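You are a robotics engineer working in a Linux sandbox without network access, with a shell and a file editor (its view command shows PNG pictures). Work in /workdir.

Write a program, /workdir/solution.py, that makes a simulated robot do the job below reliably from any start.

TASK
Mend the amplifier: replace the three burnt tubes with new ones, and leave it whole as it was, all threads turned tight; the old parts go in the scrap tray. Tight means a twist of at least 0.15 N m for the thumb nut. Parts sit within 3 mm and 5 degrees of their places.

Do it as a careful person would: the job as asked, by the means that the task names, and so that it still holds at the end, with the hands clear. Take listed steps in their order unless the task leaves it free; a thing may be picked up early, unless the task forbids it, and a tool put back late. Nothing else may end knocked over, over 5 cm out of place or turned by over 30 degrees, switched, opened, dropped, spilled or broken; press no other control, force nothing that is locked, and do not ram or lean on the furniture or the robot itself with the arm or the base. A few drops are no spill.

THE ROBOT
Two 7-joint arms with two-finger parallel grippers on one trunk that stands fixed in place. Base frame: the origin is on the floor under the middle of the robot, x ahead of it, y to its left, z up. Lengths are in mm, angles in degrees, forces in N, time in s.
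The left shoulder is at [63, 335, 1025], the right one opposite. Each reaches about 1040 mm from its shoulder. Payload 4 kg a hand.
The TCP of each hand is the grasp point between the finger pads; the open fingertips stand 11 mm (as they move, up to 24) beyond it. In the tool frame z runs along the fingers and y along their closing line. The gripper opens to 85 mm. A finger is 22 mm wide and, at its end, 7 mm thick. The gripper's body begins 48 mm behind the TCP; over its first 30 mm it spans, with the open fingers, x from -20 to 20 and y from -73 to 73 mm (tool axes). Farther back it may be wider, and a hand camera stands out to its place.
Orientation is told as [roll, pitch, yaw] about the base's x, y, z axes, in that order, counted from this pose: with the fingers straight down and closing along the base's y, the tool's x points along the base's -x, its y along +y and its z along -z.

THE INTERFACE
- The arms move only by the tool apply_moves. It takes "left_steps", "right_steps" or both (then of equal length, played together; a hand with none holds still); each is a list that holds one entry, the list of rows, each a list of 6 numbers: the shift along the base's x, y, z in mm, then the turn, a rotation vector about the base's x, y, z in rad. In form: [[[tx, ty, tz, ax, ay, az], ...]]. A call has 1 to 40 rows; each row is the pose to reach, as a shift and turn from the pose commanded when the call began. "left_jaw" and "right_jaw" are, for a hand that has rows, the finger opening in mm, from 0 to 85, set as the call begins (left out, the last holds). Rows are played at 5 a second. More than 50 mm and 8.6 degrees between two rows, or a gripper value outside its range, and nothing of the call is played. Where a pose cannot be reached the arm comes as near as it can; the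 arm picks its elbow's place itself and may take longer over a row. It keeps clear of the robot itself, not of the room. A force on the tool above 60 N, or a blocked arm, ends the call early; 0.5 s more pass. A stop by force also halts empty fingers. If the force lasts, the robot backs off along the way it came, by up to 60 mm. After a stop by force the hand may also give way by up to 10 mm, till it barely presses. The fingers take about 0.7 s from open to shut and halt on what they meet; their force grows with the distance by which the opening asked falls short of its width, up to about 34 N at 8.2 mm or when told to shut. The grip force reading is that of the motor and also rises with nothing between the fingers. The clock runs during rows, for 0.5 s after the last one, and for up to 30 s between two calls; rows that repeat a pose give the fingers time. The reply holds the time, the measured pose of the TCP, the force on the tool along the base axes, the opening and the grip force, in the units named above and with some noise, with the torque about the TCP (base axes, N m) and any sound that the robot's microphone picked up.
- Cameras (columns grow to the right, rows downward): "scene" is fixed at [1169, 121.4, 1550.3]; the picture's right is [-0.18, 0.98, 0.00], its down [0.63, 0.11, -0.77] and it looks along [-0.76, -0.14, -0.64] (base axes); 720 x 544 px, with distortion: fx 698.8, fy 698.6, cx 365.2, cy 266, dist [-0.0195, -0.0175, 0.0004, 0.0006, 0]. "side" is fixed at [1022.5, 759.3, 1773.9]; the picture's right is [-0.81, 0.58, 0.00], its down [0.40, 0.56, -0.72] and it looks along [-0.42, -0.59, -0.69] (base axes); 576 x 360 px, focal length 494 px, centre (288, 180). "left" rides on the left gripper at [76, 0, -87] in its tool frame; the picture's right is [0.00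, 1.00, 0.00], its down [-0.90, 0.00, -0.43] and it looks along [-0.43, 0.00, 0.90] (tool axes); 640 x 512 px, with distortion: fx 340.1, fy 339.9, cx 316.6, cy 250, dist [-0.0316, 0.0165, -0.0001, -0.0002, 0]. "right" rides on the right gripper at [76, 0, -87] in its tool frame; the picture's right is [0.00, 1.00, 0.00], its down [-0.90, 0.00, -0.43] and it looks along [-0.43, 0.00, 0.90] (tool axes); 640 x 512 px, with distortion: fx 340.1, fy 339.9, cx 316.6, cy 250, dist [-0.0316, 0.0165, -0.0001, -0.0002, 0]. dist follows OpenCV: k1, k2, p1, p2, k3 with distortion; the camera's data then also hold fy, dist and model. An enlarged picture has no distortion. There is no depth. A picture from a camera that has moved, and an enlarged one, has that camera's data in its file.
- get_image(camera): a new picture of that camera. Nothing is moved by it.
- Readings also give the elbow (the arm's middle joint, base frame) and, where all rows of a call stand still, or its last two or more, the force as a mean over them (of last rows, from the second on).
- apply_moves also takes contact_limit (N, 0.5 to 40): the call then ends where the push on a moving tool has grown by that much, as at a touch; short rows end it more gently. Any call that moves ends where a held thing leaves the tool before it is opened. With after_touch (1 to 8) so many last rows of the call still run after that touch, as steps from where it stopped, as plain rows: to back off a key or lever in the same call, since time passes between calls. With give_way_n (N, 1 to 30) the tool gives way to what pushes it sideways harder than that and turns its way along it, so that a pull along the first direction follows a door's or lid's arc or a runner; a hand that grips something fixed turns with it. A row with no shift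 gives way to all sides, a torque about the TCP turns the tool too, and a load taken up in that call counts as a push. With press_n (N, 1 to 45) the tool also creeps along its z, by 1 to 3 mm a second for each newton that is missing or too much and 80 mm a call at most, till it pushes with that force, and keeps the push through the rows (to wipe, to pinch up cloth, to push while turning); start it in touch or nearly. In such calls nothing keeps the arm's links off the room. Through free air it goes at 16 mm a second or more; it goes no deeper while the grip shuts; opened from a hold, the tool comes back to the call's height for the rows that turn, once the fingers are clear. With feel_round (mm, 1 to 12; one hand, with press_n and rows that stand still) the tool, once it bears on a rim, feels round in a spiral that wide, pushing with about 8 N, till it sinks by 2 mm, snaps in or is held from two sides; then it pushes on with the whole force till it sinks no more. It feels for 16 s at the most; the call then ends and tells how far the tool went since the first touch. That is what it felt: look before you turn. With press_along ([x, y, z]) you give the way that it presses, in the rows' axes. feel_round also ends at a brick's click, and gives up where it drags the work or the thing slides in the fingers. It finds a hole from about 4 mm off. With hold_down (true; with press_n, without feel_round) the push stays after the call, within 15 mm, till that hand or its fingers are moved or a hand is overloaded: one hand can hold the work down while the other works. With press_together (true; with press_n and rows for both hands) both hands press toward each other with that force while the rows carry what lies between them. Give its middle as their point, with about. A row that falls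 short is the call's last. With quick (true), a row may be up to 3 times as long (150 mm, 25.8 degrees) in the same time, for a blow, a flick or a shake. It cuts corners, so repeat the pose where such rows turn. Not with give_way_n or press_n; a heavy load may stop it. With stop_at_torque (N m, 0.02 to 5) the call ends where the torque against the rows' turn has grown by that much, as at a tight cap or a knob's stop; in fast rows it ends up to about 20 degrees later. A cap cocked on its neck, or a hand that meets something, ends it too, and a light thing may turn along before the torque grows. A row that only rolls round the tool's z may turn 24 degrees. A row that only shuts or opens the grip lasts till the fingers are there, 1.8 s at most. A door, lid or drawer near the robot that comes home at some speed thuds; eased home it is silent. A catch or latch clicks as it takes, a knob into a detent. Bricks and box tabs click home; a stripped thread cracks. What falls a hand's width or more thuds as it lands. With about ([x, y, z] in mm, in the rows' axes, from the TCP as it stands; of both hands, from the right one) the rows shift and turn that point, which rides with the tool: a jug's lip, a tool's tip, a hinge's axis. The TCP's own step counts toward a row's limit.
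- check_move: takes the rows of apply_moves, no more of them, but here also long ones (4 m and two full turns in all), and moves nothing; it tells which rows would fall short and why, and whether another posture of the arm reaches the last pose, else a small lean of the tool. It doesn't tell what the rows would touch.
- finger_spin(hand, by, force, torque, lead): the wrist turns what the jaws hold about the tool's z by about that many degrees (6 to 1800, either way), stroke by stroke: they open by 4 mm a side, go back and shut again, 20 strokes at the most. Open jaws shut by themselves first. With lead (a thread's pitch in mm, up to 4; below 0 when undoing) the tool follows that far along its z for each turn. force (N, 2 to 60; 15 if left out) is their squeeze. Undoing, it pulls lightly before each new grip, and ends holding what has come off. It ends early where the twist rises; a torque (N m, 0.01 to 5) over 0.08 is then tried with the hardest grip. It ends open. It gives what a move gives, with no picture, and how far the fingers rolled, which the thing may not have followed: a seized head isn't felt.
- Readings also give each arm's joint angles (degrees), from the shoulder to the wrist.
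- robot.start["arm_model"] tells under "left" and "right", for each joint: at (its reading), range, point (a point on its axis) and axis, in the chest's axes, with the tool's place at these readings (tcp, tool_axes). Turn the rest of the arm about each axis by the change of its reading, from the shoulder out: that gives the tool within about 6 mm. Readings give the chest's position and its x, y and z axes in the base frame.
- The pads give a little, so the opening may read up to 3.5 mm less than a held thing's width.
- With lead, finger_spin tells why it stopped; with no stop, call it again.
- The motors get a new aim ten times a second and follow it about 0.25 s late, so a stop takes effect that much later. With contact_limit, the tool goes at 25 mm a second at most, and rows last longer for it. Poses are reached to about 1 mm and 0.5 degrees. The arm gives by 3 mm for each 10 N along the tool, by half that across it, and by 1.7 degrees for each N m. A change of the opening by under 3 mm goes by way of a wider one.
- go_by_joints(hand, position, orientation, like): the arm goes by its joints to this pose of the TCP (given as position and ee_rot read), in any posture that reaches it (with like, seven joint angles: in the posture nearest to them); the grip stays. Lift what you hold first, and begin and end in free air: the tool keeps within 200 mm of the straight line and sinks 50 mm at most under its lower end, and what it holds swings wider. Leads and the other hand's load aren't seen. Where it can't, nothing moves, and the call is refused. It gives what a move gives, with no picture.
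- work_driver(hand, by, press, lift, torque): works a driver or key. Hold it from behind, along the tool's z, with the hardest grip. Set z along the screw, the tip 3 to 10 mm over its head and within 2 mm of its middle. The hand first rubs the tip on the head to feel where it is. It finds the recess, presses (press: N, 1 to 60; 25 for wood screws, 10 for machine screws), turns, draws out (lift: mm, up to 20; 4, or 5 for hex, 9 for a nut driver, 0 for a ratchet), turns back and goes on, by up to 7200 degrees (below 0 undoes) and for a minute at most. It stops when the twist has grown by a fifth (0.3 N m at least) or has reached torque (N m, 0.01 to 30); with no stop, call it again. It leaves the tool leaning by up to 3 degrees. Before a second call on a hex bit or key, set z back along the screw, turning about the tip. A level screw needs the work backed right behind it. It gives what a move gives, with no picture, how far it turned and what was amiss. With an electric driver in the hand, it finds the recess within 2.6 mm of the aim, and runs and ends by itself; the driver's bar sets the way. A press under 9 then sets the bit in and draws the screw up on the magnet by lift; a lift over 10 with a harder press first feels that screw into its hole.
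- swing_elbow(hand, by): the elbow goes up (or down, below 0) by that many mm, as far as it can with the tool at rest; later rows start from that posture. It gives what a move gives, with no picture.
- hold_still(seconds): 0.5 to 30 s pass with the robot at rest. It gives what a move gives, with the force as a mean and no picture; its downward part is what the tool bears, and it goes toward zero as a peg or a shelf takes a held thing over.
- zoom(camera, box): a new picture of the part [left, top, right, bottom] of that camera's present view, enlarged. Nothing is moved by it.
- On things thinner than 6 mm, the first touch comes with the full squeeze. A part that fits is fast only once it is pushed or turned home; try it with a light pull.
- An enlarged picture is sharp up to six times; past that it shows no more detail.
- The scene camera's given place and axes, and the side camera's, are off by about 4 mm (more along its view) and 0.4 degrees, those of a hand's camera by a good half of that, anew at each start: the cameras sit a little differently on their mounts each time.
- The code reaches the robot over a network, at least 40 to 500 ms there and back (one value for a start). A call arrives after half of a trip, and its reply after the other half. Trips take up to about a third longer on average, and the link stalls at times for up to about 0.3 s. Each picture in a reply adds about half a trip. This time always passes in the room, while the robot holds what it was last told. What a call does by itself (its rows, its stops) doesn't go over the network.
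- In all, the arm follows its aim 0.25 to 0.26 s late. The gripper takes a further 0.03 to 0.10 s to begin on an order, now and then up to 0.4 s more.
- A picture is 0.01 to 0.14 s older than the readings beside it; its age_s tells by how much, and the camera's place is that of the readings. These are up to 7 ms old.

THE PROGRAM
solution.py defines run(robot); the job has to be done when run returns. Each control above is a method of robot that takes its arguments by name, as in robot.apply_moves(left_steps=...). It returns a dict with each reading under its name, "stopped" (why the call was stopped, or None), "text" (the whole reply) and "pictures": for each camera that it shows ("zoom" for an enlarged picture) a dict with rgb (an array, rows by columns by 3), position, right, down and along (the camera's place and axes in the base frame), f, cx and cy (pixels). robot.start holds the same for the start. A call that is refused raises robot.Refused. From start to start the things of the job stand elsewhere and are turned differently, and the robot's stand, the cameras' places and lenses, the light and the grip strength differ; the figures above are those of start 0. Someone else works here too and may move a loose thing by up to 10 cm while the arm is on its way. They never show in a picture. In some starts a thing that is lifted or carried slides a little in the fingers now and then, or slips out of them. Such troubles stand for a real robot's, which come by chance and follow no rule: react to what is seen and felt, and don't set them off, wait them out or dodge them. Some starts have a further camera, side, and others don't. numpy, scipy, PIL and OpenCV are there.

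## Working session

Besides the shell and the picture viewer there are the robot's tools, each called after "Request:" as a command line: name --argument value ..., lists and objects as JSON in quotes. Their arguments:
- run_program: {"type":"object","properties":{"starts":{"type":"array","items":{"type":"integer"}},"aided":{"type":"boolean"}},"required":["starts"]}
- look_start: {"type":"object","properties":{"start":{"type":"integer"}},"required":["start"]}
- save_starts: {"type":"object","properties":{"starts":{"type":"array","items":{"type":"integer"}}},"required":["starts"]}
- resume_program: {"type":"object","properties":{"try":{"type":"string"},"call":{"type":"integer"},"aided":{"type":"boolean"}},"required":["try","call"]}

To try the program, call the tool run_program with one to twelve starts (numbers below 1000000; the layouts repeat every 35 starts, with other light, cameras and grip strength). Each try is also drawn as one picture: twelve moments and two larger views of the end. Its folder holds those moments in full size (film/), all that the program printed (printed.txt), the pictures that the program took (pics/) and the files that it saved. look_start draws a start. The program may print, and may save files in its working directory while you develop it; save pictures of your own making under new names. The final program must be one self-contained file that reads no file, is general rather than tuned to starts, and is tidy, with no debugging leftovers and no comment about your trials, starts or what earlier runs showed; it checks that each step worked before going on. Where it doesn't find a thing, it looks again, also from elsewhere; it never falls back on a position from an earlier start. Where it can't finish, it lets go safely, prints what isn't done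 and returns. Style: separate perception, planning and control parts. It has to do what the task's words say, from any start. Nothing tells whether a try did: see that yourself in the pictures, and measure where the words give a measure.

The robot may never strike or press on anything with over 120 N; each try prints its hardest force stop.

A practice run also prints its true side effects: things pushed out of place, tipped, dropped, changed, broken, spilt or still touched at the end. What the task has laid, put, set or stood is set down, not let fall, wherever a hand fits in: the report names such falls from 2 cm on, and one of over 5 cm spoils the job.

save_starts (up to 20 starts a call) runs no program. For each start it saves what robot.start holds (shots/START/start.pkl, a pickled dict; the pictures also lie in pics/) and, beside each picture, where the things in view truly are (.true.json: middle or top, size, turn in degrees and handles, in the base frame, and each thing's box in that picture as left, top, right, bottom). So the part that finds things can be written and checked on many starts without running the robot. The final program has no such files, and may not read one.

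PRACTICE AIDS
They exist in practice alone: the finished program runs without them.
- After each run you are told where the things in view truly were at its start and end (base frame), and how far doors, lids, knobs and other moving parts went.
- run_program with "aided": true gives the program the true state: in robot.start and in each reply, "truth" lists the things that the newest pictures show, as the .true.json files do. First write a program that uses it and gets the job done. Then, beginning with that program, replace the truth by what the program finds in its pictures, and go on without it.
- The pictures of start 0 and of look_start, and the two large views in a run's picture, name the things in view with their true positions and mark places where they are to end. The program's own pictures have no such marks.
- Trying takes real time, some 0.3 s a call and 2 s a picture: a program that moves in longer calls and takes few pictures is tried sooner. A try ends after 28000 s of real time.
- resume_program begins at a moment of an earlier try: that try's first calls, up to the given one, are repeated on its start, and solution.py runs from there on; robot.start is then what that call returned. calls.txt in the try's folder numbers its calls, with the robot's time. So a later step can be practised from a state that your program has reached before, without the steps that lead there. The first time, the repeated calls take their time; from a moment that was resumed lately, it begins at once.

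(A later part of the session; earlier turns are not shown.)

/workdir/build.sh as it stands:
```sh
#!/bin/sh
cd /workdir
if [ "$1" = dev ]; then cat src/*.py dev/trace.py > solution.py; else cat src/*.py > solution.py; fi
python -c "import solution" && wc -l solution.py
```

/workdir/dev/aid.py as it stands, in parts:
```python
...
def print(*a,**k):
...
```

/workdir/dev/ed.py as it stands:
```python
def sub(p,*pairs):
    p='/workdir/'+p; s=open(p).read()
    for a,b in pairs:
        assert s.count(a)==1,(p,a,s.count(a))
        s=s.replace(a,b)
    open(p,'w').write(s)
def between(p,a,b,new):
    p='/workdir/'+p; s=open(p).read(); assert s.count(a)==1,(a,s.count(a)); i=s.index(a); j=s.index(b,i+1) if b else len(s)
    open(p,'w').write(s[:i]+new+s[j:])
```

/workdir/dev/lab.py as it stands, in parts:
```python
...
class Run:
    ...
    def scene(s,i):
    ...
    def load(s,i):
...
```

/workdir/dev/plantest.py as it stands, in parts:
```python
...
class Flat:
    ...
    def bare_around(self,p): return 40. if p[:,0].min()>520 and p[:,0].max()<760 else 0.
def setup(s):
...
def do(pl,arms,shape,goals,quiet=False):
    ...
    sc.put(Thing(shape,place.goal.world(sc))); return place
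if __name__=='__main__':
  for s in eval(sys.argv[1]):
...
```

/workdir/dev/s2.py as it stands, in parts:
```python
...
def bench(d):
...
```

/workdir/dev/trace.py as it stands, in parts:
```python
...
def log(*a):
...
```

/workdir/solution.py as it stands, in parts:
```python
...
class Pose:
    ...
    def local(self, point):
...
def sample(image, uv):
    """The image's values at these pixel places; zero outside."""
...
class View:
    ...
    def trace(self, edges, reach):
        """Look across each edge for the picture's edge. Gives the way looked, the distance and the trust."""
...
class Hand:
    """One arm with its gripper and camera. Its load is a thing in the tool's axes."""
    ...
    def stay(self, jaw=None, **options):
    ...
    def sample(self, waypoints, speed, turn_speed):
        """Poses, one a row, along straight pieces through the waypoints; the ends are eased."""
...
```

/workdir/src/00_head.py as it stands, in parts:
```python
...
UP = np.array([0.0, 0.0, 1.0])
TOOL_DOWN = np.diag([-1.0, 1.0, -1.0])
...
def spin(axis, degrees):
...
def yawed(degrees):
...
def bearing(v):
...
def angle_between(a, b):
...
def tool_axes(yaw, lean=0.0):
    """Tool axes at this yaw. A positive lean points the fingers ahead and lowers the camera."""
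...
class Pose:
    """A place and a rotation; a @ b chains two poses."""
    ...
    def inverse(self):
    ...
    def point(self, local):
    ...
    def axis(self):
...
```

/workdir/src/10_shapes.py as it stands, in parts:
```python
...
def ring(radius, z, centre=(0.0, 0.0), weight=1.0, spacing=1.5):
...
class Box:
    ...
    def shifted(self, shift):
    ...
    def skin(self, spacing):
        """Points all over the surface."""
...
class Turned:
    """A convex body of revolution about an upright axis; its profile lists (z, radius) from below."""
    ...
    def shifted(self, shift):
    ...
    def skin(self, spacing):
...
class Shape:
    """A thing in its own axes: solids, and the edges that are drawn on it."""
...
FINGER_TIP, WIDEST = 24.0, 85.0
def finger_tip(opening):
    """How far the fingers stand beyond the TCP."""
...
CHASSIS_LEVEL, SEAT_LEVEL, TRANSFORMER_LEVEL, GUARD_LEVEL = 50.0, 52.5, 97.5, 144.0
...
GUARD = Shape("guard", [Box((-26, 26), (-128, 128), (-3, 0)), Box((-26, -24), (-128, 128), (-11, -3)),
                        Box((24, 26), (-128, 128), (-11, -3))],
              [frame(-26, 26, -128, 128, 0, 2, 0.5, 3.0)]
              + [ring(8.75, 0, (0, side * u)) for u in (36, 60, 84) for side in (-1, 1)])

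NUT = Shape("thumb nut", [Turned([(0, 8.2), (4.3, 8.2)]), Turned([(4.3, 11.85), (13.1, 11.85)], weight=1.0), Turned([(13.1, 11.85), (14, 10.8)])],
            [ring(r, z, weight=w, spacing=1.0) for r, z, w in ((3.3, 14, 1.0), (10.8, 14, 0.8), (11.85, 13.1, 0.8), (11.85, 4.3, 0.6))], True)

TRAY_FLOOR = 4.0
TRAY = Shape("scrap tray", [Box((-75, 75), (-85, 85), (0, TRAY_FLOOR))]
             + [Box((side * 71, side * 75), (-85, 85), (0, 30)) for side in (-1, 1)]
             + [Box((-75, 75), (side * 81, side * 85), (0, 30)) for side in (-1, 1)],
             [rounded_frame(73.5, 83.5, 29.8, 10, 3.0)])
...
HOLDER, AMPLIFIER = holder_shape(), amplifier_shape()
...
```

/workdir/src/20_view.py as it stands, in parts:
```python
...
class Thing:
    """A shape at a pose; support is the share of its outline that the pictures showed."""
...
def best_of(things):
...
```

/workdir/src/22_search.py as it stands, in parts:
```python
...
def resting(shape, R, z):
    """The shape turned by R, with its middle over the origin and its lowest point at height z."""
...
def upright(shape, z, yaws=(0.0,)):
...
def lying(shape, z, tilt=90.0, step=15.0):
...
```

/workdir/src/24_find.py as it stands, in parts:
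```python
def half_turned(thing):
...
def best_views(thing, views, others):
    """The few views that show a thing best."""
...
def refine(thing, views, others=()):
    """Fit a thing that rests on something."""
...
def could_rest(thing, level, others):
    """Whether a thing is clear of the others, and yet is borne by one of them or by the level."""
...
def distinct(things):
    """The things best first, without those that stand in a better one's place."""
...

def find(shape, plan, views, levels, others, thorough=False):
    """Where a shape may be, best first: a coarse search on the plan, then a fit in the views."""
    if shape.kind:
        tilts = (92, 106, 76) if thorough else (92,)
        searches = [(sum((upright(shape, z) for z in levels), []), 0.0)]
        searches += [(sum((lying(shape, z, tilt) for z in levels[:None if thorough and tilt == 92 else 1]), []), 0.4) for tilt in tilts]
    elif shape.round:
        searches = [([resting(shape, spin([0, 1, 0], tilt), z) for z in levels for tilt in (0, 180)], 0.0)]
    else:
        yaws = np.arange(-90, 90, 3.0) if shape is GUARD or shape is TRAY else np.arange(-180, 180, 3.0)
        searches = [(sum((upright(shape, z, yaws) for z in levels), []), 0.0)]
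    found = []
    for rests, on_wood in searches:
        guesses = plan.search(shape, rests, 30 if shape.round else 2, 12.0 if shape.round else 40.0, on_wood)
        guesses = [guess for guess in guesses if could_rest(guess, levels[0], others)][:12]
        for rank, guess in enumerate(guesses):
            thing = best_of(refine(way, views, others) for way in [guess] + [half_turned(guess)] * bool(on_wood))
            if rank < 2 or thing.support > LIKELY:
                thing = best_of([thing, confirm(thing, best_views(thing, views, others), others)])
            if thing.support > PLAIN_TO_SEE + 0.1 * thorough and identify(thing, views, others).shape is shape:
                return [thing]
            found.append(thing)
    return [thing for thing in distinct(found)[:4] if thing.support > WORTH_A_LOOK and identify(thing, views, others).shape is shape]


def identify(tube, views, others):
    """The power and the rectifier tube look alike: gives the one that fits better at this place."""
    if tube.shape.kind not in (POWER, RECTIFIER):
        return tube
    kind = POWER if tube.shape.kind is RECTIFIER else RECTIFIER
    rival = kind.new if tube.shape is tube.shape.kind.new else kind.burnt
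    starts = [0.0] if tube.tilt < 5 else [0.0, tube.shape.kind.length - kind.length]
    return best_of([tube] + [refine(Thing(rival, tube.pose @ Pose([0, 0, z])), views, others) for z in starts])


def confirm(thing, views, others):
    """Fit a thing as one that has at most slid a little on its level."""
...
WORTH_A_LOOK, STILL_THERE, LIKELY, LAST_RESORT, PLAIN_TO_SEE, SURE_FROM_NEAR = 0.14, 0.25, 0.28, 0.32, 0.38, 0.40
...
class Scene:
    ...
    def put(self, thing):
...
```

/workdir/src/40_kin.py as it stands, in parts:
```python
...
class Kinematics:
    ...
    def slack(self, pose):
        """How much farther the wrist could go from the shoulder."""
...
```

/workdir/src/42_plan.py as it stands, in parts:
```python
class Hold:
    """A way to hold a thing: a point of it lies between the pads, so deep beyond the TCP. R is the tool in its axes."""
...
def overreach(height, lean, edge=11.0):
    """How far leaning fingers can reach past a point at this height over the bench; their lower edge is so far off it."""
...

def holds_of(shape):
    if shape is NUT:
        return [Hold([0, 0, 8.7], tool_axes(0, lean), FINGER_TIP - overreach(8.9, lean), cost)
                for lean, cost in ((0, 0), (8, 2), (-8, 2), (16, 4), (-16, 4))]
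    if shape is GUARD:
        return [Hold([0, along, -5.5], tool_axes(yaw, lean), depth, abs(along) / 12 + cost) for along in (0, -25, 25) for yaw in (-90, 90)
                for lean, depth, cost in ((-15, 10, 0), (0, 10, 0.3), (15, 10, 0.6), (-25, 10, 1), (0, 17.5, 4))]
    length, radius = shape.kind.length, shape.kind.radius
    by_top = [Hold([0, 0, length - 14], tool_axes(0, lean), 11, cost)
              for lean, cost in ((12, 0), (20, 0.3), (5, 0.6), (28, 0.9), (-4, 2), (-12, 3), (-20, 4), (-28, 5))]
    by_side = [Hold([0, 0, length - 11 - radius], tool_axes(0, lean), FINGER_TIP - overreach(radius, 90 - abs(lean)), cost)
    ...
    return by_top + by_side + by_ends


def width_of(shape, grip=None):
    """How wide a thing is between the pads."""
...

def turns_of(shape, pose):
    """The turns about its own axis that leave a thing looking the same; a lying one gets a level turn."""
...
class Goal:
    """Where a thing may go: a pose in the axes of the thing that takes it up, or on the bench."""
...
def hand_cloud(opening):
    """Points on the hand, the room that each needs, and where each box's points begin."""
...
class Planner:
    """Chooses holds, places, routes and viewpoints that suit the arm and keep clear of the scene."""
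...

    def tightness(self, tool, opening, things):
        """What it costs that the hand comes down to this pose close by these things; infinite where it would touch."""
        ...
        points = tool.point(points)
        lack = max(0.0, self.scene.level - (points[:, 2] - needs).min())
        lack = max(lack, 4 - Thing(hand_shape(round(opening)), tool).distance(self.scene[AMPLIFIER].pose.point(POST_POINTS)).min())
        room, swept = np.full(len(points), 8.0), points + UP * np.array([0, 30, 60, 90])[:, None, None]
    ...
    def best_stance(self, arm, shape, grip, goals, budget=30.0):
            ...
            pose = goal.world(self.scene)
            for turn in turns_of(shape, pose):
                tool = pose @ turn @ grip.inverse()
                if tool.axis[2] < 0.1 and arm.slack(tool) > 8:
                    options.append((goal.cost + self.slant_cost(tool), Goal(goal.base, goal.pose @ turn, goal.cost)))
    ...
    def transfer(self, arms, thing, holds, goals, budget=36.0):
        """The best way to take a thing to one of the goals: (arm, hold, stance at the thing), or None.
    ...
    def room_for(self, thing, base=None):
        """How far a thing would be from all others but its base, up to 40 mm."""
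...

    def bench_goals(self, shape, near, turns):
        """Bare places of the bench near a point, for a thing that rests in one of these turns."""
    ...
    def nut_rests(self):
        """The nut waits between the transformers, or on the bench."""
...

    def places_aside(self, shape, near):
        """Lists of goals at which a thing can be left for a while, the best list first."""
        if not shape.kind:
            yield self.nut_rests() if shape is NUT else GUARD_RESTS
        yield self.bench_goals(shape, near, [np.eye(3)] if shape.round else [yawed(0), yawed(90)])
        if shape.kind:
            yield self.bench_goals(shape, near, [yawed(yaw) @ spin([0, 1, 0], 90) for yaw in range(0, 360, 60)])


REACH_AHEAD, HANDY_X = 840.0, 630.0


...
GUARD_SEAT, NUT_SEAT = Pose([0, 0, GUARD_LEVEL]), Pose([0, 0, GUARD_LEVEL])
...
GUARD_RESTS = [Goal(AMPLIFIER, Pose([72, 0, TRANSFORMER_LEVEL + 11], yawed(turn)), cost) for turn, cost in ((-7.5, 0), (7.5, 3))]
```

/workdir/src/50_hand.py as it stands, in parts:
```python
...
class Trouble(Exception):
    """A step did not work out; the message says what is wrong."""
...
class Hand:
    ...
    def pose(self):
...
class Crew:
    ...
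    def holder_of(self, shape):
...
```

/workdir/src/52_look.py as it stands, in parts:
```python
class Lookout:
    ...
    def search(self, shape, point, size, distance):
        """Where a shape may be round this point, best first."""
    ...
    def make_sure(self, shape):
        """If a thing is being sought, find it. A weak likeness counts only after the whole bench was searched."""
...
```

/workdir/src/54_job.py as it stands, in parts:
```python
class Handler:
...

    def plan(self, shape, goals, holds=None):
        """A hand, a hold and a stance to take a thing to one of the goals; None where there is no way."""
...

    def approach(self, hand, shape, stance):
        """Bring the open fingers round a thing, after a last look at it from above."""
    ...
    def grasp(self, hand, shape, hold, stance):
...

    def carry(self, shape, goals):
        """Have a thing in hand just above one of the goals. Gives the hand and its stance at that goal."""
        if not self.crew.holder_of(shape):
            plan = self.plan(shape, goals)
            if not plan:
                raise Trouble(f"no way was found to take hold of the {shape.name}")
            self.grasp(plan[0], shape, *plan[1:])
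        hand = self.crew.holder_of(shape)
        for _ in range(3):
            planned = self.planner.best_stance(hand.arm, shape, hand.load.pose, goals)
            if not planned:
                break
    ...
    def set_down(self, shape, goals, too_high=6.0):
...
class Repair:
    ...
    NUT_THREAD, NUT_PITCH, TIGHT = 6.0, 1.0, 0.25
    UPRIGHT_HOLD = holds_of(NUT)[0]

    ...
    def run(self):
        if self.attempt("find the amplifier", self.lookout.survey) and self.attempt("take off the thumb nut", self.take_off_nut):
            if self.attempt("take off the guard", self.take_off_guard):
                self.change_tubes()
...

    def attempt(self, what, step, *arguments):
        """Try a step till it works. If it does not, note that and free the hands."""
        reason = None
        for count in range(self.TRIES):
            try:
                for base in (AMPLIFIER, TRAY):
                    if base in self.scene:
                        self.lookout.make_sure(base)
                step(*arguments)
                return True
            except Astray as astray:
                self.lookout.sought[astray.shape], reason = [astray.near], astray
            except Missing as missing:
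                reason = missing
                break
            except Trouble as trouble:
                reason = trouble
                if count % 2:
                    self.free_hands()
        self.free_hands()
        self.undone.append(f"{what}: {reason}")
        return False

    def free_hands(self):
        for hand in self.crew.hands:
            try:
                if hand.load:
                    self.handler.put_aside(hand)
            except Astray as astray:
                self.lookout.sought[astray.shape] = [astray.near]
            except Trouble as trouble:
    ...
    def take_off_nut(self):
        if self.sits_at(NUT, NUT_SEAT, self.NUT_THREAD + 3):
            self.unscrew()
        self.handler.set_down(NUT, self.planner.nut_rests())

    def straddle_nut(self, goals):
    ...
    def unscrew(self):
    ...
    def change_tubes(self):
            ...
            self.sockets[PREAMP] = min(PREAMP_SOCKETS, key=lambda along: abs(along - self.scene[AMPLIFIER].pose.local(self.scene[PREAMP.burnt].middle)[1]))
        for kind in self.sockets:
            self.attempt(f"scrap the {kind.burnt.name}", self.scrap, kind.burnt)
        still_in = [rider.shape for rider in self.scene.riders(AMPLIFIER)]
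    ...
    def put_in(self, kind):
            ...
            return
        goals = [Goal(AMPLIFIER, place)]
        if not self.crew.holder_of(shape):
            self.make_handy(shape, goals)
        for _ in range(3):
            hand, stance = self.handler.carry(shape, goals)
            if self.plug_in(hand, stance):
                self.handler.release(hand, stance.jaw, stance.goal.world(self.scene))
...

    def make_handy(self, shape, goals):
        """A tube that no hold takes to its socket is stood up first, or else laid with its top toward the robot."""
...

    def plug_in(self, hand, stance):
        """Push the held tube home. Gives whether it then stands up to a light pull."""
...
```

```bash
cd /workdir; cp -r src /tmp/src_020; cat > /tmp/e.py <<'EOF'
exec(open('/workdir/dev/ed.py').read())
between('src/10_shapes.py','NUT = Shape(','TRAY_FLOOR = ','''NUT = Shape("thumb nut", [Turned([(0, 8.2), (4.3, 8.2)], weight=1.0), Turned([(4.3, 11.85), (13.1, 11.85)], weight=1.0),
                          Turned([(13.1, 11.85), (14, 10.8)])],
            [ring(r, z, weight=w, spacing=1.0)
             for r, z, w in ((3.3, 14, 1.0), (10.8, 14, 0.8), (11.85, 13.1, 0.8), (11.85, 4.3, 0.6), (8.2, 0, 0.8), (3.3, 0, 1.0))], True)

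''')
between('src/24_find.py','def find(','def identify(','''def ways_to_rest(shape, levels, thorough):
    """Groups of poses in which a shape may rest on these levels, each with whether the shape then lies."""
    if not shape.round:
        yaws = np.arange(-90, 90, 3.0) if shape is GUARD or shape is TRAY else np.arange(-180, 180, 3.0)
        yield sum((upright(shape, z, yaws) for z in levels), []), False
        return
    for tilt in (0, 180) if shape is NUT else (0,):
        yield [resting(shape, spin([0, 1, 0], tilt), z) for z in levels], False
    for tilt in (90, 50) if shape is NUT else (92, 106, 76) if thorough else (92,):
        yield sum((lying(shape, z, tilt) for z in levels[:None if thorough and tilt not in (106, 76) else 1]), []), True


def find(shape, plan, views, levels, others, thorough=False):
    """Where a shape may be, best first: a coarse search on the plan, then a fit in the views."""
    found, beyond_doubt = [], 1.0 if shape is NUT else PLAIN_TO_SEE + 0.1 * thorough
    for rests, lies in ways_to_rest(shape, levels, thorough):
        guesses = plan.search(shape, rests, 30 if shape.round else 2, 12.0 if shape.round else 40.0, 0.4 * lies)
        guesses = [guess for guess in guesses if could_rest(guess, levels[0], others)][:12]
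        for rank, guess in enumerate(guesses):
            thing = best_of(refine(way, views, others) for way in [guess] + [half_turned(guess)] * lies)
            if rank < 2 or thing.support > LIKELY:
                thing = best_of([thing, confirm(thing, best_views(thing, views, others), others)])
            if thing.support > beyond_doubt and identify(thing, views, others).shape is shape:
                return [thing]
            found.append(thing)
    return [thing for thing in distinct(found)[:4] if thing.support > WORTH_A_LOOK and identify(thing, views, others).shape is shape]


''')
between('src/42_plan.py','def holds_of(','def width_of(','''def nut_holds():
    """By its top, by its collar, and aslant with the fingertips clear of the bench both when it stands and when it lies."""
    holds = [Hold([0, 0, 8.7], spin([1, 0, 0], flip) @ tool_axes(0, lean), FINGER_TIP - overreach(height, lean), abs(lean) / 4 + flip / 45)
             for flip, height in ((0, 8.9), (180, 5.3)) for lean in (0, 8, -8, 16, -16)]
    for lean in (-55, -62, -75, -90, -105, 75, 90, 105, 118, 124):
        ahead, _, rise = np.abs(tool_axes(0, lean)[:, 0]) * 11
        holds.append(Hold([np.sign(lean) * (9.65 - ahead), 0, 2.2 + rise if abs(lean) < 90 else 11.8 - rise], tool_axes(0, lean), FINGER_TIP, 6))
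    return holds


def guard_holds():
    return [Hold([0, along, -5.5], tool_axes(yaw, lean), depth, abs(along) / 12 + cost) for along in (0, -25, 25) for yaw in (-90, 90)
            for lean, depth, cost in ((-15, 10, 0), (0, 10, 0.3), (15, 10, 0.6), (-25, 10, 1), (0, 17.5, 4))]


def tube_holds(length, radius):
    by_top = [Hold([0, 0, length - 14], tool_axes(0, lean), 11, cost)
              for lean, cost in ((12, 0), (20, 0.3), (5, 0.6), (28, 0.9), (-4, 2), (-12, 3), (-20, 4), (-28, 5))]
    by_side = [Hold([0, 0, length - 11 - radius], tool_axes(0, lean), FINGER_TIP - overreach(radius, 90 - abs(lean)), cost)
               for lean, cost in ((45, 3), (55, 3.3), (36, 3.6), (65, 4), (-65, 5), (78, 4.5), (-78, 4.5), (90, 4.5), (-90, 4.5), (105, 5), (-105, 5))]
    by_ends = [Hold([aside, 0, length / 2], spin([1, 0, 0], turn) @ TOOL_DOWN,
                    finger_tip(length) - overreach(radius, lean, 11 + abs(aside)), 9 + abs(aside) / 2 + lean / 10)
               for turn in (-90, 90) for aside in (0, -4, 4, -6.5, 6.5) for lean in (0, 15)]
    return by_top + by_side + by_ends


def holds_of(shape):
    return nut_holds() if shape is NUT else guard_holds() if shape is GUARD else tube_holds(shape.kind.length, shape.kind.radius)


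def handy_turns(shape):
    """Groups of ways in which a thing can rest on the bench, the handiest group first."""
    if shape is GUARD:
        return [[yawed(0), yawed(90)]]
    if shape is NUT:
        return [[np.eye(3)], [yawed(yaw) @ spin([0, 1, 0], 90) for yaw in (60, 90, 120, 240, 270, 300)], [spin([0, 1, 0], 180)]]
    return [[np.eye(3)], [yawed(yaw) @ spin([0, 1, 0], 92) for yaw in (150, 180, 210)]]


''')
between('src/42_plan.py','    def places_aside(','REACH_AHEAD, HANDY_X','''    def places_aside(self, shape, near):
        """Lists of goals at which a thing can be left for a while, the best list first."""
        if not shape.kind:
            yield self.nut_rests() if shape is NUT else GUARD_RESTS
        for turns in handy_turns(shape):
            yield self.bench_goals(shape, near, turns)
        if shape.round:
            yield self.bench_goals(shape, near, [yawed(yaw) @ spin([0, 1, 0], 90) for yaw in range(0, 360, 60)])


''')
sub('src/54_job.py',('''    def carry(self, shape, goals):
        """Have a thing in hand just above one of the goals. Gives the hand and its stance at that goal."""
        if not self.crew.holder_of(shape):
            plan = self.plan(shape, goals)
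            if not plan:
                raise Trouble(f"no way was found to take hold of the {shape.name}")
            self.grasp(plan[0], shape, *plan[1:])
''','''    def fetch(self, shape, goals):
        """Take a thing in a hold that suits the goals. Where there is none, first set it down in a handier way."""
        for _ in range(5):
            plan = self.plan(shape, goals)
            if plan:
                return self.grasp(plan[0], shape, *plan[1:])
            places = (self.planner.bench_goals(shape, self.scene[shape].middle, turns) for turns in handy_turns(shape))
            spots = goals and next((spots for spots in places if self.plan(shape, spots)), None)
            if not spots:
                break
            self.set_down(shape, spots)
            self.lookout.sought[shape] = [self.scene[shape].middle]
        raise Trouble(f"no way was found to take hold of the {shape.name}")

    def carry(self, shape, goals):
        """Have a thing in hand just above one of the goals. Gives the hand and its stance at that goal."""
        if not self.crew.holder_of(shape):
            self.fetch(shape, goals)
'''),
('''        goals = [Goal(AMPLIFIER, place)]
        if not self.crew.holder_of(shape):
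            self.make_handy(shape, goals)
        for _ in range(3):
            hand, stance = self.handler.carry(shape, goals)
''','''        for _ in range(3):
            hand, stance = self.handler.carry(shape, [Goal(AMPLIFIER, place)])
'''),
('''        for kind in self.sockets:
            self.attempt(f"scrap''','''        for kind in sorted(self.sockets, key=lambda kind: kind.length):
            self.attempt(f"scrap'''),
('''self.attempt("take off the thumb nut", self.take_off_nut):
''','''self.attempt("unscrew the thumb nut", self.take_off_nut):
            self.persist(self.handler.set_down, NUT, self.planner.nut_rests())
'''),
('''            self.unscrew()
        self.handler.set_down(NUT, self.planner.nut_rests())
''','''            self.unscrew()
'''),
("UPRIGHT_HOLD = holds_of(NUT)[0]","UPRIGHT_HOLD = nut_holds()[0]"))
between('src/54_job.py','    def make_handy(','    def plug_in(','')
between('src/54_job.py','    def attempt(','    def free_hands(','''    def attempt(self, what, step, *arguments):
        """Do a step that the job needs. Gives whether it worked, and notes it if not."""
        trouble = self.persist(step, *arguments)
        if trouble:
            self.undone.append(f"{what}: {trouble}")
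        return not trouble

    def persist(self, step, *arguments):
        """Try a step till it works. If it does not, free the hands and give the last trouble."""
        last = None
        for count in range(self.TRIES):
            try:
                for base in (AMPLIFIER, TRAY):
                    if base in self.scene:
                        self.lookout.make_sure(base)
                step(*arguments)
                return None
            except Astray as astray:
                self.lookout.sought[astray.shape], last = [astray.near], astray
            except Missing as missing:
                last = missing
                break
            except Trouble as trouble:
                last = trouble
                if count % 2:
                    self.free_hands()
        self.free_hands()
        return last

''')
EOF
python /tmp/e.py; ./build.sh dev
cat > dev/n3.py <<'EOF'
exec(open('/workdir/dev/plantest.py').read().split("if __name__")[0])
for s in eval(sys.argv[1]):
    arms,sc=setup(s); pl=Planner(sc); A=sc[AMPLIFIER].pose
    for name,R,where in (('inv',spin([0,1,0],180),[88,36,50]),('side',yawed(20)@spin([0,1,0],90),[-100,30,0]),('tilt',yawed(200)@spin([0,1,0],50),[30,0,50])):
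        w=A.point(where); sc.put(Thing(NUT,resting(NUT,R,w[2]).shifted([w[0],w[1],0])))
        print(s,name,end=':')
        for i in range(5):
            if do(pl,arms,NUT,[Goal(AMPLIFIER,NUT_SEAT)]): break
            for k,turns in enumerate(handy_turns(NUT)):
                if do(pl,arms,NUT,pl.bench_goals(NUT,sc[NUT].middle,turns)): print(f'->{k} b{bearing(sc[NUT].pose.axis):.0f}',end=''); break
        print(flush=True)
EOF
ls shots | head -50 | tr '\n' ' '; time python dev/n3.py "(25,3,7)"
```

```text
2314 solution.py
0 1 10 11 12 13 14 15 16 17 18 19 2 20 21 22 23 24 25 26 27 28 29 3 30 31 32 33 34 35 36 37 38 39 4 5 6 7 8 9 25 inv: [thumb nut NONE] [thumb nut NONE] [thumb nut NONE] [thumb nut NONE] [thumb nut NONE] [thumb nut NONE] [thumb nut NONE] [thumb nut NONE] [thumb nut NONE] [thumb nut NONE] [thumb nut NONE] [thumb nut NONE] [thumb nut NONE] [thumb nut NONE] [thumb nut NONE] [thumb nut NONE] [thumb nut NONE] [thumb nut NONE] [thumb nut NONE] [thumb nut NONE]
25 side: [thumb nut NONE] [thumb nut NONE] [thunut L h105 0.1/2.5 4s]->1 b-120 [thumb nut NONE] [thumb nut NONE] [thunut L h90 0.1/0.5 4s]->1 b60 [thunut L h62 0.8/3.4 5s]
25 tilt: [thumb nut NONE] [thumb nut NONE] [thumb nut NONE] [thumb nut NONE] [thumb nut NONE] [thumb nut NONE] [thumb nut NONE] [thumb nut NONE] [thumb nut NONE] [thumb nut NONE] [thumb nut NONE] [thumb nut NONE] [thumb nut NONE] [thumb nut NONE] [thumb nut NONE] [thumb nut NONE] [thumb nut NONE] [thumb nut NONE] [thumb nut NONE] [thumb nut NONE]
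3 inv: [thumb nut NONE] [thumb nut NONE] [thumb nut NONE] [thunut R h164 4.7/1.3 4s]->2 b0 [thumb nut NONE] [thumb nut NONE] [thunut L h118 1.3/0.4 8s]->1 b-120 [thumb nut NONE] [thumb nut NONE] [thunut L h105 0.1/0.2 3s]->1 b-120 [thumb nut NONE] [thumb nut NONE] [thunut L h105 0.1/0.2 3s]->1 b-120 [thumb nut NONE] [thumb nut NONE] [thunut L h105 0.1/0.2 3s]->1 b-120
3 side: [thumb nut NONE] [thumb nut NONE] [thunut L h90 0.0/1.7 3s]->1 b-120 [thumb nut NONE] [thumb nut NONE] [thunut R h90 0.0/0.3 4s]->1 b-120 [thumb nut NONE] [thumb nut NONE] [thunut R h90 0.0/0.3 4s]->1 b-120 [thumb nut NONE] [thumb nut NONE] [thunut R h90 0.0/0.3 4s]->1 b-120 [thumb nut NONE] [thumb nut NONE] [thunut R h90 0.0/0.3 4s]->1 b-120
3 tilt: [thumb nut NONE] [thumb nut NONE] [thumb nut NONE] [thumb nut NONE] [thumb nut NONE] [thumb nut NONE] [thumb nut NONE] [thumb nut NONE] [thumb nut NONE] [thumb nut NONE] [thumb nut NONE] [thumb nut NONE] [thumb nut NONE] [thumb nut NONE] [thumb nut NONE] [thumb nut NONE] [thumb nut NONE] [thumb nut NONE] [thumb nut NONE] [thumb nut NONE]
7 inv: [thumb nut NONE] [thumb nut NONE] [thumb nut NONE] [thumb nut NONE] [thumb nut NONE] [thumb nut NONE] [thumb nut NONE] [thumb nut NONE] [thumb nut NONE] [thumb nut NONE] [thumb nut NONE] [thumb nut NONE] [thumb nut NONE] [thumb nut NONE] [thumb nut NONE] [thumb nut NONE] [thumb nut NONE] [thumb nut NONE] [thumb nut NONE] [thumb nut NONE]
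Still running in the background as job /tmp/bash_jobs.1000/5fe8015c3427 (pid 7677).
```

```bash
cd /workdir; kill -- -$(cat /tmp/bash_jobs.1000/5fe8015c3427/pid); cat > dev/n4.py <<'EOF'
exec(open('/workdir/dev/plantest.py').read().split("if __name__")[0])
arms,sc=setup(3); pl=Planner(sc); A=sc[AMPLIFIER].pose; print(A.p)
def show(R,p,holds):
    sc.put(Thing(NUT,resting(NUT,R,p[2]).shifted([p[0],p[1],0])))
    for h in holds:
        o=[]
        for a in arms.values():
            t0=time.time(); s=pl.best_stance(a,NUT,h.grip,[Goal(None,sc[NUT].pose)]); o.append(f"{s.cost:5.1f}" if s else '    -')
        print(f"{angle_between(h.grip.axis,-UP)*np.sign(h.grip.inverse().axis[0]+1e-9):.0f}:",*o,end=' | ')
    print()
H=nut_holds()
for yaw in range(0,360,60):
    print('side',yaw,end=' '); show(yawed(yaw)@spin([0,1,0],90),[630,A.p[1]+250,800],[H[10],H[11],H[18],H[19]])
print('up'); show(np.eye(3),[630,A.p[1]+250,800],[H[10],H[11]])
print('inv'); show(spin([0,1,0],180),[630,A.p[1]+250,800],[H[18],H[19]])
EOF
time python dev/n4.py
```

```text
[ 556.5  -149.59  800.  ]
side 0 -55:     -     - | -62:     -     - | 118:   0.3   0.3 | 124:   0.4   0.4 | 
side 60 -55:     -  19.0 | -62:     -   1.6 | 118:     -     - | 124:     -     - | 
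side 120 -55:     -  11.0 | -62:     -   2.5 | 118:   2.0     - | 124:   2.5     - | 
side 180 -55:   0.6   0.6 | -62:   0.3   0.3 | 118:     -     - | 124:     -     - | 
side 240 -55:     -     - | -62:     -     - | 118:     -   1.6 | 124:     -  18.3 | 
side 300 -55:   2.6     - | -62:   2.0     - | 118:     -   2.5 | 124:     -   3.5 | 
up
-55:   4.6   1.3 | -62:     -     - | 
inv
118:     -     - | 124:     -   1.7 | 
real	0m3.316s
user	0m3.346s
sys	0m0.092s
```

```bash
cd /workdir; cat > /tmp/e.py <<'EOF'
exec(open('/workdir/dev/ed.py').read())
between('src/42_plan.py','def handy_turns(','def width_of(','''def resting_turns(shape):
    """The ways in which a thing can be left on the bench, the handiest first."""
    if shape is GUARD:
        return [yawed(0), yawed(90)]
    lain = [yawed(yaw) @ spin([0, 1, 0], 90 if shape is NUT else 92) for yaw in (180, 120, 240, 60, 300, 0)]
    return [np.eye(3), *lain] + [spin([0, 1, 0], 180)] * (shape is NUT)


''')
between('src/42_plan.py','    def bench_goals(','REACH_AHEAD, HANDY_X','''    def bench_goals(self, shape, near, turn):
        """Bare places of the bench near a point, for a thing that rests turned like this."""
        goals, relief, rest = [], self.scene.relief, resting(shape, turn, self.scene.level)
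        for spot in relief.points[::18, ::18][relief.free[::18, ::18] > 20] * [1, 1, 0]:
            thing = Thing(shape, rest.shifted(spot))
            bare = relief.bare_around(thing.skin(12.0))
            room = min(bare, self.room_for(thing)) if bare > 12 else 0.0
            if room > 12:
                cost = np.linalg.norm((spot - near)[:2]) / 150 + 4 * (1 - room / 40) + abs(spot[0] - HANDY_X) / 80
                goals.append(Goal(None, thing.pose, cost))
        return sorted(goals, key=lambda goal: goal.cost)[:24]

    def nut_rests(self):
        """The nut waits between the transformers, or on the bench."""
        between = [Goal(AMPLIFIER, Pose([back, 0, CHASSIS_LEVEL])) for back in (60, 68)]
        return between + self.bench_goals(NUT, self.scene[AMPLIFIER].pose.point([-110, 0, 0]), np.eye(3))[:12]

    def places_aside(self, shape, near):
        """Lists of goals at which a thing can be left for a while, the best list first."""
        if not shape.kind:
            yield self.nut_rests() if shape is NUT else GUARD_RESTS
        yield from (self.bench_goals(shape, near, turn) for turn in resting_turns(shape))

    def stopovers(self, arms, thing, goals):
        """Places on the bench from which one more grasp takes a thing to one of the goals."""
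        shape = thing.shape
        ways = [(arm, hold, self.best_stance(arm, shape, hold.grip, goals)) for hold in holds_of(shape) for arm in arms]
        ways = sorted(((hold.cost + place.cost, arm, hold) for arm, hold, place in ways if place), key=lambda way: way[0])

        def onward(spot):
            for cost, arm, hold in ways:
                pick = self.best_stance(arm, shape, hold.grip, [spot], 12.0)
                if pick:
                    return Goal(None, spot.pose, pick.cost + cost - ways[0][0])

        return [goal for turn in resting_turns(shape)
                for goal in itertools.islice(filter(None, map(onward, self.bench_goals(shape, thing.middle, turn))), 4)]


''')
sub('src/42_plan.py',('''        lack = max(0.0, self.scene.level - (points[:, 2] - needs).min())
        lack = max(lack, 4 -''','''        lack = max(0.0, self.sinking(tool, opening), 4 -'''),
('''    def tightness(self, tool, opening, things):''','''    def sinking(self, tool, opening):
        """How much nearer the hand would be to the bench than it may."""
        points, needs, _ = hand_cloud(round(opening))
        return self.scene.level - tool.p[2] - (points @ tool.R[2] - needs).min()

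    def tightness(self, tool, opening, things):'''),
('''            for turn in turns_of(shape, pose):
                tool = pose @ turn @ grip.inverse()
                if tool.axis[2] < 0.1 and arm.slack(tool) > 8:''','''            for turn in turns_of(shape, pose):
                tool = pose @ turn @ grip.inverse()
                if tool.axis[2] < 0.1 and arm.slack(tool) > 8 and self.sinking(tool, width_of(shape, grip)) < 2:'''))
between('src/54_job.py','    def plan(','    def approach(','''    def free_arms(self):
        """The arms that hold nothing, each with the cost of using it."""
        return {hand.arm: 1.0 * (hand in self.crew.parked) for hand in self.crew.hands if not hand.load}

    def plan(self, shape, goals, holds=None):
        """A hand, a hold and a stance to take a thing to one of the goals; None where there is no way."""
        plan = self.planner.transfer(self.free_arms(), self.lookout.make_sure(shape), holds or holds_of(shape), goals)
        return plan and (next(hand for hand in self.crew.hands if hand.arm is plan[0]), *plan[1:])

''')
between('src/54_job.py','    def fetch(','    def carry(','''    def next_leg(self, shape, goals):
        """The goals themselves, or else the first stopovers on the way to them, with a plan to take a thing there."""
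        for _ in range(4):
            plan = self.plan(shape, goals)
            if plan:
                return goals, plan
            goals = self.planner.stopovers(self.free_arms(), self.scene[shape], goals)
        raise Trouble(f"no way was found to take hold of the {shape.name}")

    def fetch(self, shape, goals):
        """Take a thing in a hold that suits the goals, setting it down on the way as often as that takes."""
        for _ in range(6):
            places, (hand, hold, stance) = self.next_leg(shape, goals)
            self.grasp(hand, shape, hold, stance)
            if places is goals:
                return
            self.set_down(shape, places)
            self.lookout.sought[shape] = [self.scene[shape].middle]
        raise Trouble(f"the {shape.name} does not stay as it is set down")

''')
EOF
python /tmp/e.py; ./build.sh dev
cat > dev/n3.py <<'EOF'
exec(open('/workdir/dev/plantest.py').read().split("if __name__")[0])
def chain(pl,arms,shape,goals):
    sc=pl.scene
    for i in range(5):
        g=goals
        for d in range(4):
            if do(pl,arms,shape,g): break
            t0=time.time(); g=pl.stopovers(arms.values(),sc[shape],g); print(f' ({len(g)} {time.time()-t0:.0f}s)',end='')
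        else: break
        print(f'->t{sc[shape].tilt:.0f} b{bearing(sc[shape].pose.axis):.0f}',end='')
        if g is goals: break
    print(flush=True)
if __name__=='__main__':
  for s in eval(sys.argv[1]):
    arms,sc=setup(s); pl=Planner(sc); A=sc[AMPLIFIER].pose
    for name,R,where in (('inv',spin([0,1,0],180),[80,10,50]),('side',yawed(20)@spin([0,1,0],90),[-100,30,0])):
        w=A.point(where); sc.put(Thing(NUT,resting(NUT,R,w[2]).shifted([w[0],w[1],0])))
        print(s,name,end=':'); chain(pl,arms,NUT,[Goal(AMPLIFIER,NUT_SEAT)])
EOF
(timeout 500 python dev/n3.py "(25,)" > /tmp/a.txt &  timeout 500 python dev/n3.py "(3,)" > /tmp/b.txt; wait); cat /tmp/a.txt /tmp/b.txt | sed 's/thumb nut //g'
```

```text
2335 solution.py
25 inv: [NONE] (24 14s) [NONE] (32 15s) [thunut R h172 3.6/22.5 5s]->t180 b0 [NONE] (24 19s) [thunut L h124 2.7/13.1 3s]->t90 b-60 [thunut L h75 2.4/4.3 2s]->t0 b0
25 side: [NONE] (24 19s) [thunut L h90 0.0/10.5 1s]->t90 b120 [thunut L h55 0.5/3.0 2s]->t0 b0
3 inv: [NONE] (28 8s) [NONE] (32 11s) [thunut R h164 2.7/18.0 4s]->t180 b0 [NONE] (28 13s) [thunut R h118 1.3/9.7 2s]->t90 b0 [thunut L h75 0.6/4.2 2s]->t0 b0
3 side: [NONE] (28 14s) [thunut L h90 0.0/9.2 2s]->t90 b180 [thunut R h55 0.4/3.0 4s]->t0 b0
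```

```bash
cd /workdir; cat > /tmp/e.py <<'EOF'
exec(open('/workdir/dev/ed.py').read())
sub('src/42_plan.py',('''pick.cost + cost - ways[0][0])

        return [goal for turn in resting_turns(shape)
                for goal in itertools.islice(filter(None, map(onward, self.bench_goals(shape, thing.middle, turn))), 4)]
''','''pick.cost + cost)

        found = [goal for turn in resting_turns(shape)
                 for goal in itertools.islice(filter(None, map(onward, self.bench_goals(shape, thing.middle, turn))), 4)]
        return [Goal(None, goal.pose, goal.cost - min(other.cost for other in found)) for goal in found]
'''))
EOF
python /tmp/e.py
cat > build.sh <<'EOF'
#!/bin/sh
cd /workdir
case "$1" in
dev) cat src/*.py dev/trace.py > solution.py;;
fault) cat src/*.py dev/trace.py dev/faults.py > solution.py;;
*) cat src/*.py > solution.py;;
esac
python -c "import solution" && wc -l solution.py
EOF
cat > dev/faults.py <<'EOF'

# ---------------- fault injection, development only
import os, sys, collections
FAULTS = {
 0: {("thumb nut", 1): 0.5, ("thumb nut", -1): 0.55},
 1: {("guard", 1): 0.5},
 2: {("burnt power tube", 1): 0.5, ("new preamp tube", 1): 0.5, ("new rectifier tube", 1): 0.75},
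 3: {("guard", -1): 0.7, ("thumb nut", -1): 0.8},
}
COUNT = collections.Counter()
plain_glide, plain_run = Hand.glide, run
def faulty_glide(self, *w, **k):
    names = [f.name for f in traceback.extract_stack()]
    if self.load and names[-2] == "go" and "carry" in names:
        name = self.load.shape.name
        closing = any(n.startswith("put_on") for n in names)
        COUNT[name, closing] += 1
        share = STATE["faults"].get((name, COUNT[name, closing] * (-1 if closing else 1)))
        if share:
            poses = self.sample(w, 150.0, 38.0)
            plain_glide(self, *poses[:max(1, int(share * len(poses)))])
            load, self.load = self.load, None
            log("INJECT drop", name, (self.pose @ load.pose).p, STATE["repair"].scene[AMPLIFIER].pose.local((self.pose @ load.pose).p))
            self.stay(jaw=self.opening + 12)
            self.load = load
            self.stay(jaw=0)
    return plain_glide(self, *w, **k)
Hand.glide = faulty_glide
def run(robot):
    log("cwd", os.getcwd())
    STATE["faults"] = FAULTS.get(WHICH.get(round(float(robot.start["left_position"][0]))), {})
    log("faults", STATE["faults"])
    plain_run(robot)
EOF
python - <<'EOF'
import pickle
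for s in (0,1,2,3,4,5): print(s, pickle.load(open(f'/workdir/shots/{s}/start.pkl','rb'))['left_position'])
EOF
ls runs/020_start60; grep -rn "getcwd" runs/*/log.txt | head -2
```

```text
0 [350.1, 137.4, 1206.0]
1 [442.0, 126.9, 1117.8]
2 [331.6, 550.8, 1162.0]
3 [372.7, 50.5, 1206.7]
4 [443.8, 120.3, 1128.5]
5 [453.3, 77.1, 1092.2]
calls.txt
film
film.png
log.pkl
log.txt
pics
printed.txt
solution.py
```

```bash
cd /workdir; cat >> dev/faults.py <<'EOF'
import glob as _glob
WHICH = {350: 0, 442: 1, 332: 2, 373: 3}
EOF
./build.sh fault
```

```text
2371 solution.py
```

Request:
run_program --starts '[0,1,2,3]' --aided true

```text
start 0: the program ran to its end; ended at 3817 s after 1402 calls; force stops 0; side effects: none; picture: runs/021_start0/film.png
truly, at the start (base frame, mm): headphone amplifier middle [625.0, -8.0, 880.0], turned -85.0 degrees; tube guard middle [601.0, -10.0, 938.0], turned -85.0 degrees; tube middle [604.0, 236.0, 839.0], turned -160.0 degrees; tube middle [565.0, 304.0, 837.0], turned -54.0 degrees; tube middle [614.0, 301.0, 811.0], turned -102.0 degrees; tube middle [608.0, -91.0, 879.0], turned -85.0 degrees; thumb nut middle [601.0, -10.0, 951.0], turned -85.0 degrees; burnt tube middle [594.0, 72.0, 892.0], turned -85.0 degrees; burnt tube middle [598.0, 26.0, 890.0], turned -85.0 degrees; burnt tube middle [605.0, -50.0, 879.0], turned -85.0 degrees; tamp scrap top [625.0, -281.0, 804.0], turned -82.0 degrees; scrap tray middle [625.0, -281.0, 815.0], turned -82.0 degrees
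truly, at the end (base frame, mm): headphone amplifier middle [625.0, -8.0, 880.0], turned -85.0 degrees; tube guard middle [601.0, -9.0, 938.0], turned -85.0 degrees; tube middle [594.0, 72.0, 892.0], turned 54.0 degrees; tube middle [598.0, 26.0, 890.0], turned -33.0 degrees; tube middle [605.0, -50.0, 879.0], turned 111.0 degrees; tube middle [608.0, -91.0, 879.0], turned -85.0 degrees; thumb nut middle [601.0, -10.0, 951.0], turned -153.0 degrees; burnt tube middle [682.0, -294.0, 820.0], turned 3.0 degrees; burnt tube middle [572.0, -309.0, 819.0], turned 19.0 degrees; burnt tube middle [615.0, -238.0, 815.0], turned 98.0 degrees; tamp scrap top [625.0, -280.0, 804.0], turned -82.0 degrees; scrap tray middle [625.0, -280.0, 815.0], turned -82.0 degrees
truly, parts that move: battery tester test button slides from 0 (shut) to 3 (open) mm: -0 at the start, -0 to -0 on the way, -0 at the end; tester cradle contact spring slides from 0 (shut) to 2 (open) mm: -0 at the start, -0 to -0 on the way, -0 at the end; test rig power switch turns from 0 (shut) to 24 (open) degrees: -0 at the start, -0 to -0 on the way, -0 at the end; test rig stop button slides from 0 (shut) to 3 (open) mm: -0 at the start, -0 to -0 on the way, -0 at the end; test rig test button slides from 0 (shut) to 3 (open) mm: -0 at the start, -0 to -0 on the way, -0 at the end
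The amplifier is mended.

start 1: the program ran to its end; ended at 1068 s after 395 calls; force stops 0; side effects: none; picture: runs/021_start1/film.png
truly, at the start (base frame, mm): headphone amplifier middle [588.0, -15.0, 880.0], turned -90.0 degrees; tube guard middle [564.0, -14.0, 938.0], turned -90.0 degrees; tube middle [681.0, 365.0, 839.0], turned 74.0 degrees; tube middle [634.0, 171.0, 851.0], turned -58.0 degrees; tube middle [509.0, 277.0, 826.0], turned -104.0 degrees; tube middle [564.0, -96.0, 879.0], turned -90.0 degrees; thumb nut middle [564.0, -14.0, 951.0], turned -90.0 degrees; burnt tube middle [565.0, 68.0, 892.0], turned -90.0 degrees; burnt tube middle [565.0, 22.0, 890.0], turned -90.0 degrees; burnt tube middle [564.0, -54.0, 879.0], turned -90.0 degrees; tamp scrap top [581.0, -261.0, 804.0], turned -97.0 degrees; tube holder middle [592.0, 241.0, 813.0], turned -83.0 degrees; scrap tray middle [581.0, -261.0, 815.0], turned -97.0 degrees; rechargeable battery middle [746.0, 118.0, 811.0], turned -89.0 degrees; rechargeable battery middle [746.0, 184.0, 811.0], turned -90.0 degrees
truly, at the end (base frame, mm): headphone amplifier middle [588.0, -15.0, 880.0], turned -90.0 degrees; tube guard middle [588.0, -14.0, 878.0], turned -92.0 degrees; tube middle [681.0, 365.0, 839.0], turned 74.0 degrees; tube middle [634.0, 171.0, 851.0], turned -58.0 degrees; tube middle [509.0, 277.0, 826.0], turned -104.0 degrees; tube middle [564.0, -97.0, 879.0], turned -90.0 degrees; thumb nut middle [508.0, 193.0, 807.0], turned 105.0 degrees; burnt tube middle [565.0, 67.0, 892.0], turned -90.0 degrees; burnt tube middle [565.0, 21.0, 890.0], turned -90.0 degrees; burnt tube middle [564.0, -55.0, 879.0], turned -90.0 degrees; tamp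 scrap top [581.0, -261.0, 804.0], turned -97.0 degrees; scrap tray middle [581.0, -261.0, 815.0], turned -97.0 degrees; sponge middle [770.0, 680.0, 816.0], turned 180.0 degrees
truly, parts that move: test rig power switch turns from 0 (shut) to 24 (open) degrees: -0 at the start, -0 to -0 on the way, -0 at the end; test rig test button slides from 0 (shut) to 3 (open) mm: -0 at the start, -0 to -0 on the way, -0 at the end; test rig stop button slides from 0 (shut) to 3 (open) mm: -0 at the start, -0 to -0 on the way, -0 at the end; battery tester test button slides from 0 (shut) to 3 (open) mm: -0 at the start, -0 to -0 on the way, -0 at the end; tester cradle contact spring slides from 0 (shut) to 2 (open) mm: -0 at the start, -0 to -0 on the way, -0 at the end
Not done:
take off the guard: no way was found to take hold of the guard
put the guard back: no way was found to take hold of the guard

start 2: the program ran to its end; ended at 4750 s after 1555 calls; force stops 0; side effects: tamp rectifier on the floor; tamp preamp on the floor; tamp power burnt was dropped, not set down; picture: runs/021_start2/film.png
truly, at the start (base frame, mm): headphone amplifier middle [654.0, -25.0, 880.0], turned -96.0 degrees; tube guard middle [630.0, -23.0, 938.0], turned -96.0 degrees; tube middle [643.0, 326.0, 839.0], turned -60.0 degrees; tube middle [792.0, 302.0, 837.0], turned -72.0 degrees; tube middle [627.0, 199.0, 826.0], turned 155.0 degrees; tube middle [621.0, -104.0, 879.0], turned -96.0 degrees; thumb nut middle [630.0, -23.0, 951.0], turned -96.0 degrees; burnt tube middle [639.0, 59.0, 892.0], turned -96.0 degrees; burnt tube middle [634.0, 13.0, 890.0], turned -96.0 degrees; burnt tube middle [625.0, -62.0, 879.0], turned -96.0 degrees; tamp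 scrap top [686.0, -321.0, 804.0], turned -94.0 degrees
truly, at the end (base frame, mm): headphone amplifier middle [654.0, -25.0, 880.0], turned -96.0 degrees; tube guard middle [629.0, -23.0, 938.0], turned -96.0 degrees; tube middle [454.0, 68.0, 16.0], turned 111.0 degrees; tube middle [634.0, 13.0, 890.0], turned 177.0 degrees; tube middle [393.0, 325.0, 11.0], turned 52.0 degrees; tube middle [621.0, -104.0, 879.0], turned -96.0 degrees; thumb nut middle [630.0, -23.0, 951.0], turned 56.0 degrees; burnt tube middle [738.0, -344.0, 819.0], turned -6.0 degrees; burnt tube middle [632.0, -361.0, 818.0], turned 0.0 degrees; burnt tube middle [713.0, -396.0, 815.0], turned 86.0 degrees; tamp scrap top [685.0, -322.0, 804.0], turned -94.0 degrees; scrap tray middle [685.0, -322.0, 815.0], turned -94.0 degrees
truly, parts that move: battery tester test button slides from 0 (shut) to 3 (open) mm: -0 at the start, -0 to -0 on the way, -0 at the end; tester cradle contact spring slides from 0 (shut) to 2 (open) mm: -0 at the start, -0 to -0 on the way, -0 at the end; test rig power switch turns from 0 (shut) to 24 (open) degrees: -0 at the start, -0 to -0 on the way, -0 at the end
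Not done:
scrap the burnt power tube: the burnt power tube was not found
put in the new rectifier tube: the new rectifier tube was not found
put in the new preamp tube: the new preamp tube was not found

start 3: the program ran to its end; ended at 1624 s after 685 calls; force stops 0; side effects: none; picture: runs/021_start3/film.png
truly, at the start (base frame, mm): headphone amplifier middle [580.0, -150.0, 880.0], turned -91.0 degrees; tube guard middle [556.0, -150.0, 938.0], turned -91.0 degrees; tube middle [512.0, 139.0, 839.0], turned -40.0 degrees; tube middle [681.0, 248.0, 837.0], turned -120.0 degrees; tube middle [563.0, 248.0, 826.0], turned -36.0 degrees; tube middle [554.0, -232.0, 879.0], turned -91.0 degrees; thumb nut middle [556.0, -150.0, 951.0], turned -91.0 degrees; burnt tube middle [558.0, -68.0, 892.0], turned -91.0 degrees; burnt tube middle [557.0, -114.0, 890.0], turned -91.0 degrees; burnt tube middle [555.0, -190.0, 879.0], turned -91.0 degrees; tamp scrap top [596.0, -427.0, 804.0], turned -93.0 degrees
truly, at the end (base frame, mm): headphone amplifier middle [580.0, -150.0, 880.0], turned -91.0 degrees; tube guard middle [578.0, -153.0, 925.0], turned -100.0 degrees; tube middle [558.0, -68.0, 892.0], turned 17.0 degrees; tube middle [557.0, -114.0, 890.0], turned -152.0 degrees; tube middle [555.0, -190.0, 879.0], turned -125.0 degrees; tube middle [554.0, -232.0, 879.0], turned -91.0 degrees; thumb nut middle [624.0, -152.0, 858.0], turned 178.0 degrees; burnt tube middle [578.0, -471.0, 820.0], turned 101.0 degrees; burnt tube middle [638.0, -448.0, 819.0], turned 5.0 degrees; burnt tube middle [586.0, -395.0, 814.0], turned -90.0 degrees; tamp scrap top [596.0, -427.0, 804.0], turned -93.0 degrees; scrap tray middle [596.0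, -427.0, 815.0], turned -93.0 degrees; sponge middle [770.0, 530.0, 816.0], turned 180.0 degrees; memory stick middle [742.0, -395.0, 807.0], turned -88.0 degrees
truly, parts that move: test rig test button slides from 0 (shut) to 3 (open) mm: -0 at the start, -0 to -0 on the way, -0 at the end; test rig power switch turns from 0 (shut) to 24 (open) degrees: -0 at the start, -0 to -0 on the way, -0 at the end; test rig stop button slides from 0 (shut) to 3 (open) mm: -0 at the start, -0 to -0 on the way, -0 at the end; battery tester test button slides from 0 (shut) to 3 (open) mm: -0 at the start, -0 to -0 on the way, -0 at the end; tester cradle contact spring slides from 0 (shut) to 2 (open) mm: -0 at the start, -0 to -0 on the way, -0 at the end; soldering station heat knob turns from 0 (shut) to 120 (open) degrees: 60 at the start, 60 to 60 on the way, 60 at the end; soldering station power switch turns from 0 (shut) to 24 (open) degrees: -0 at the start, -0 to -0 on the way, -0 at the end
Not done:
put the guard back: no way was found to take hold of the guard
```

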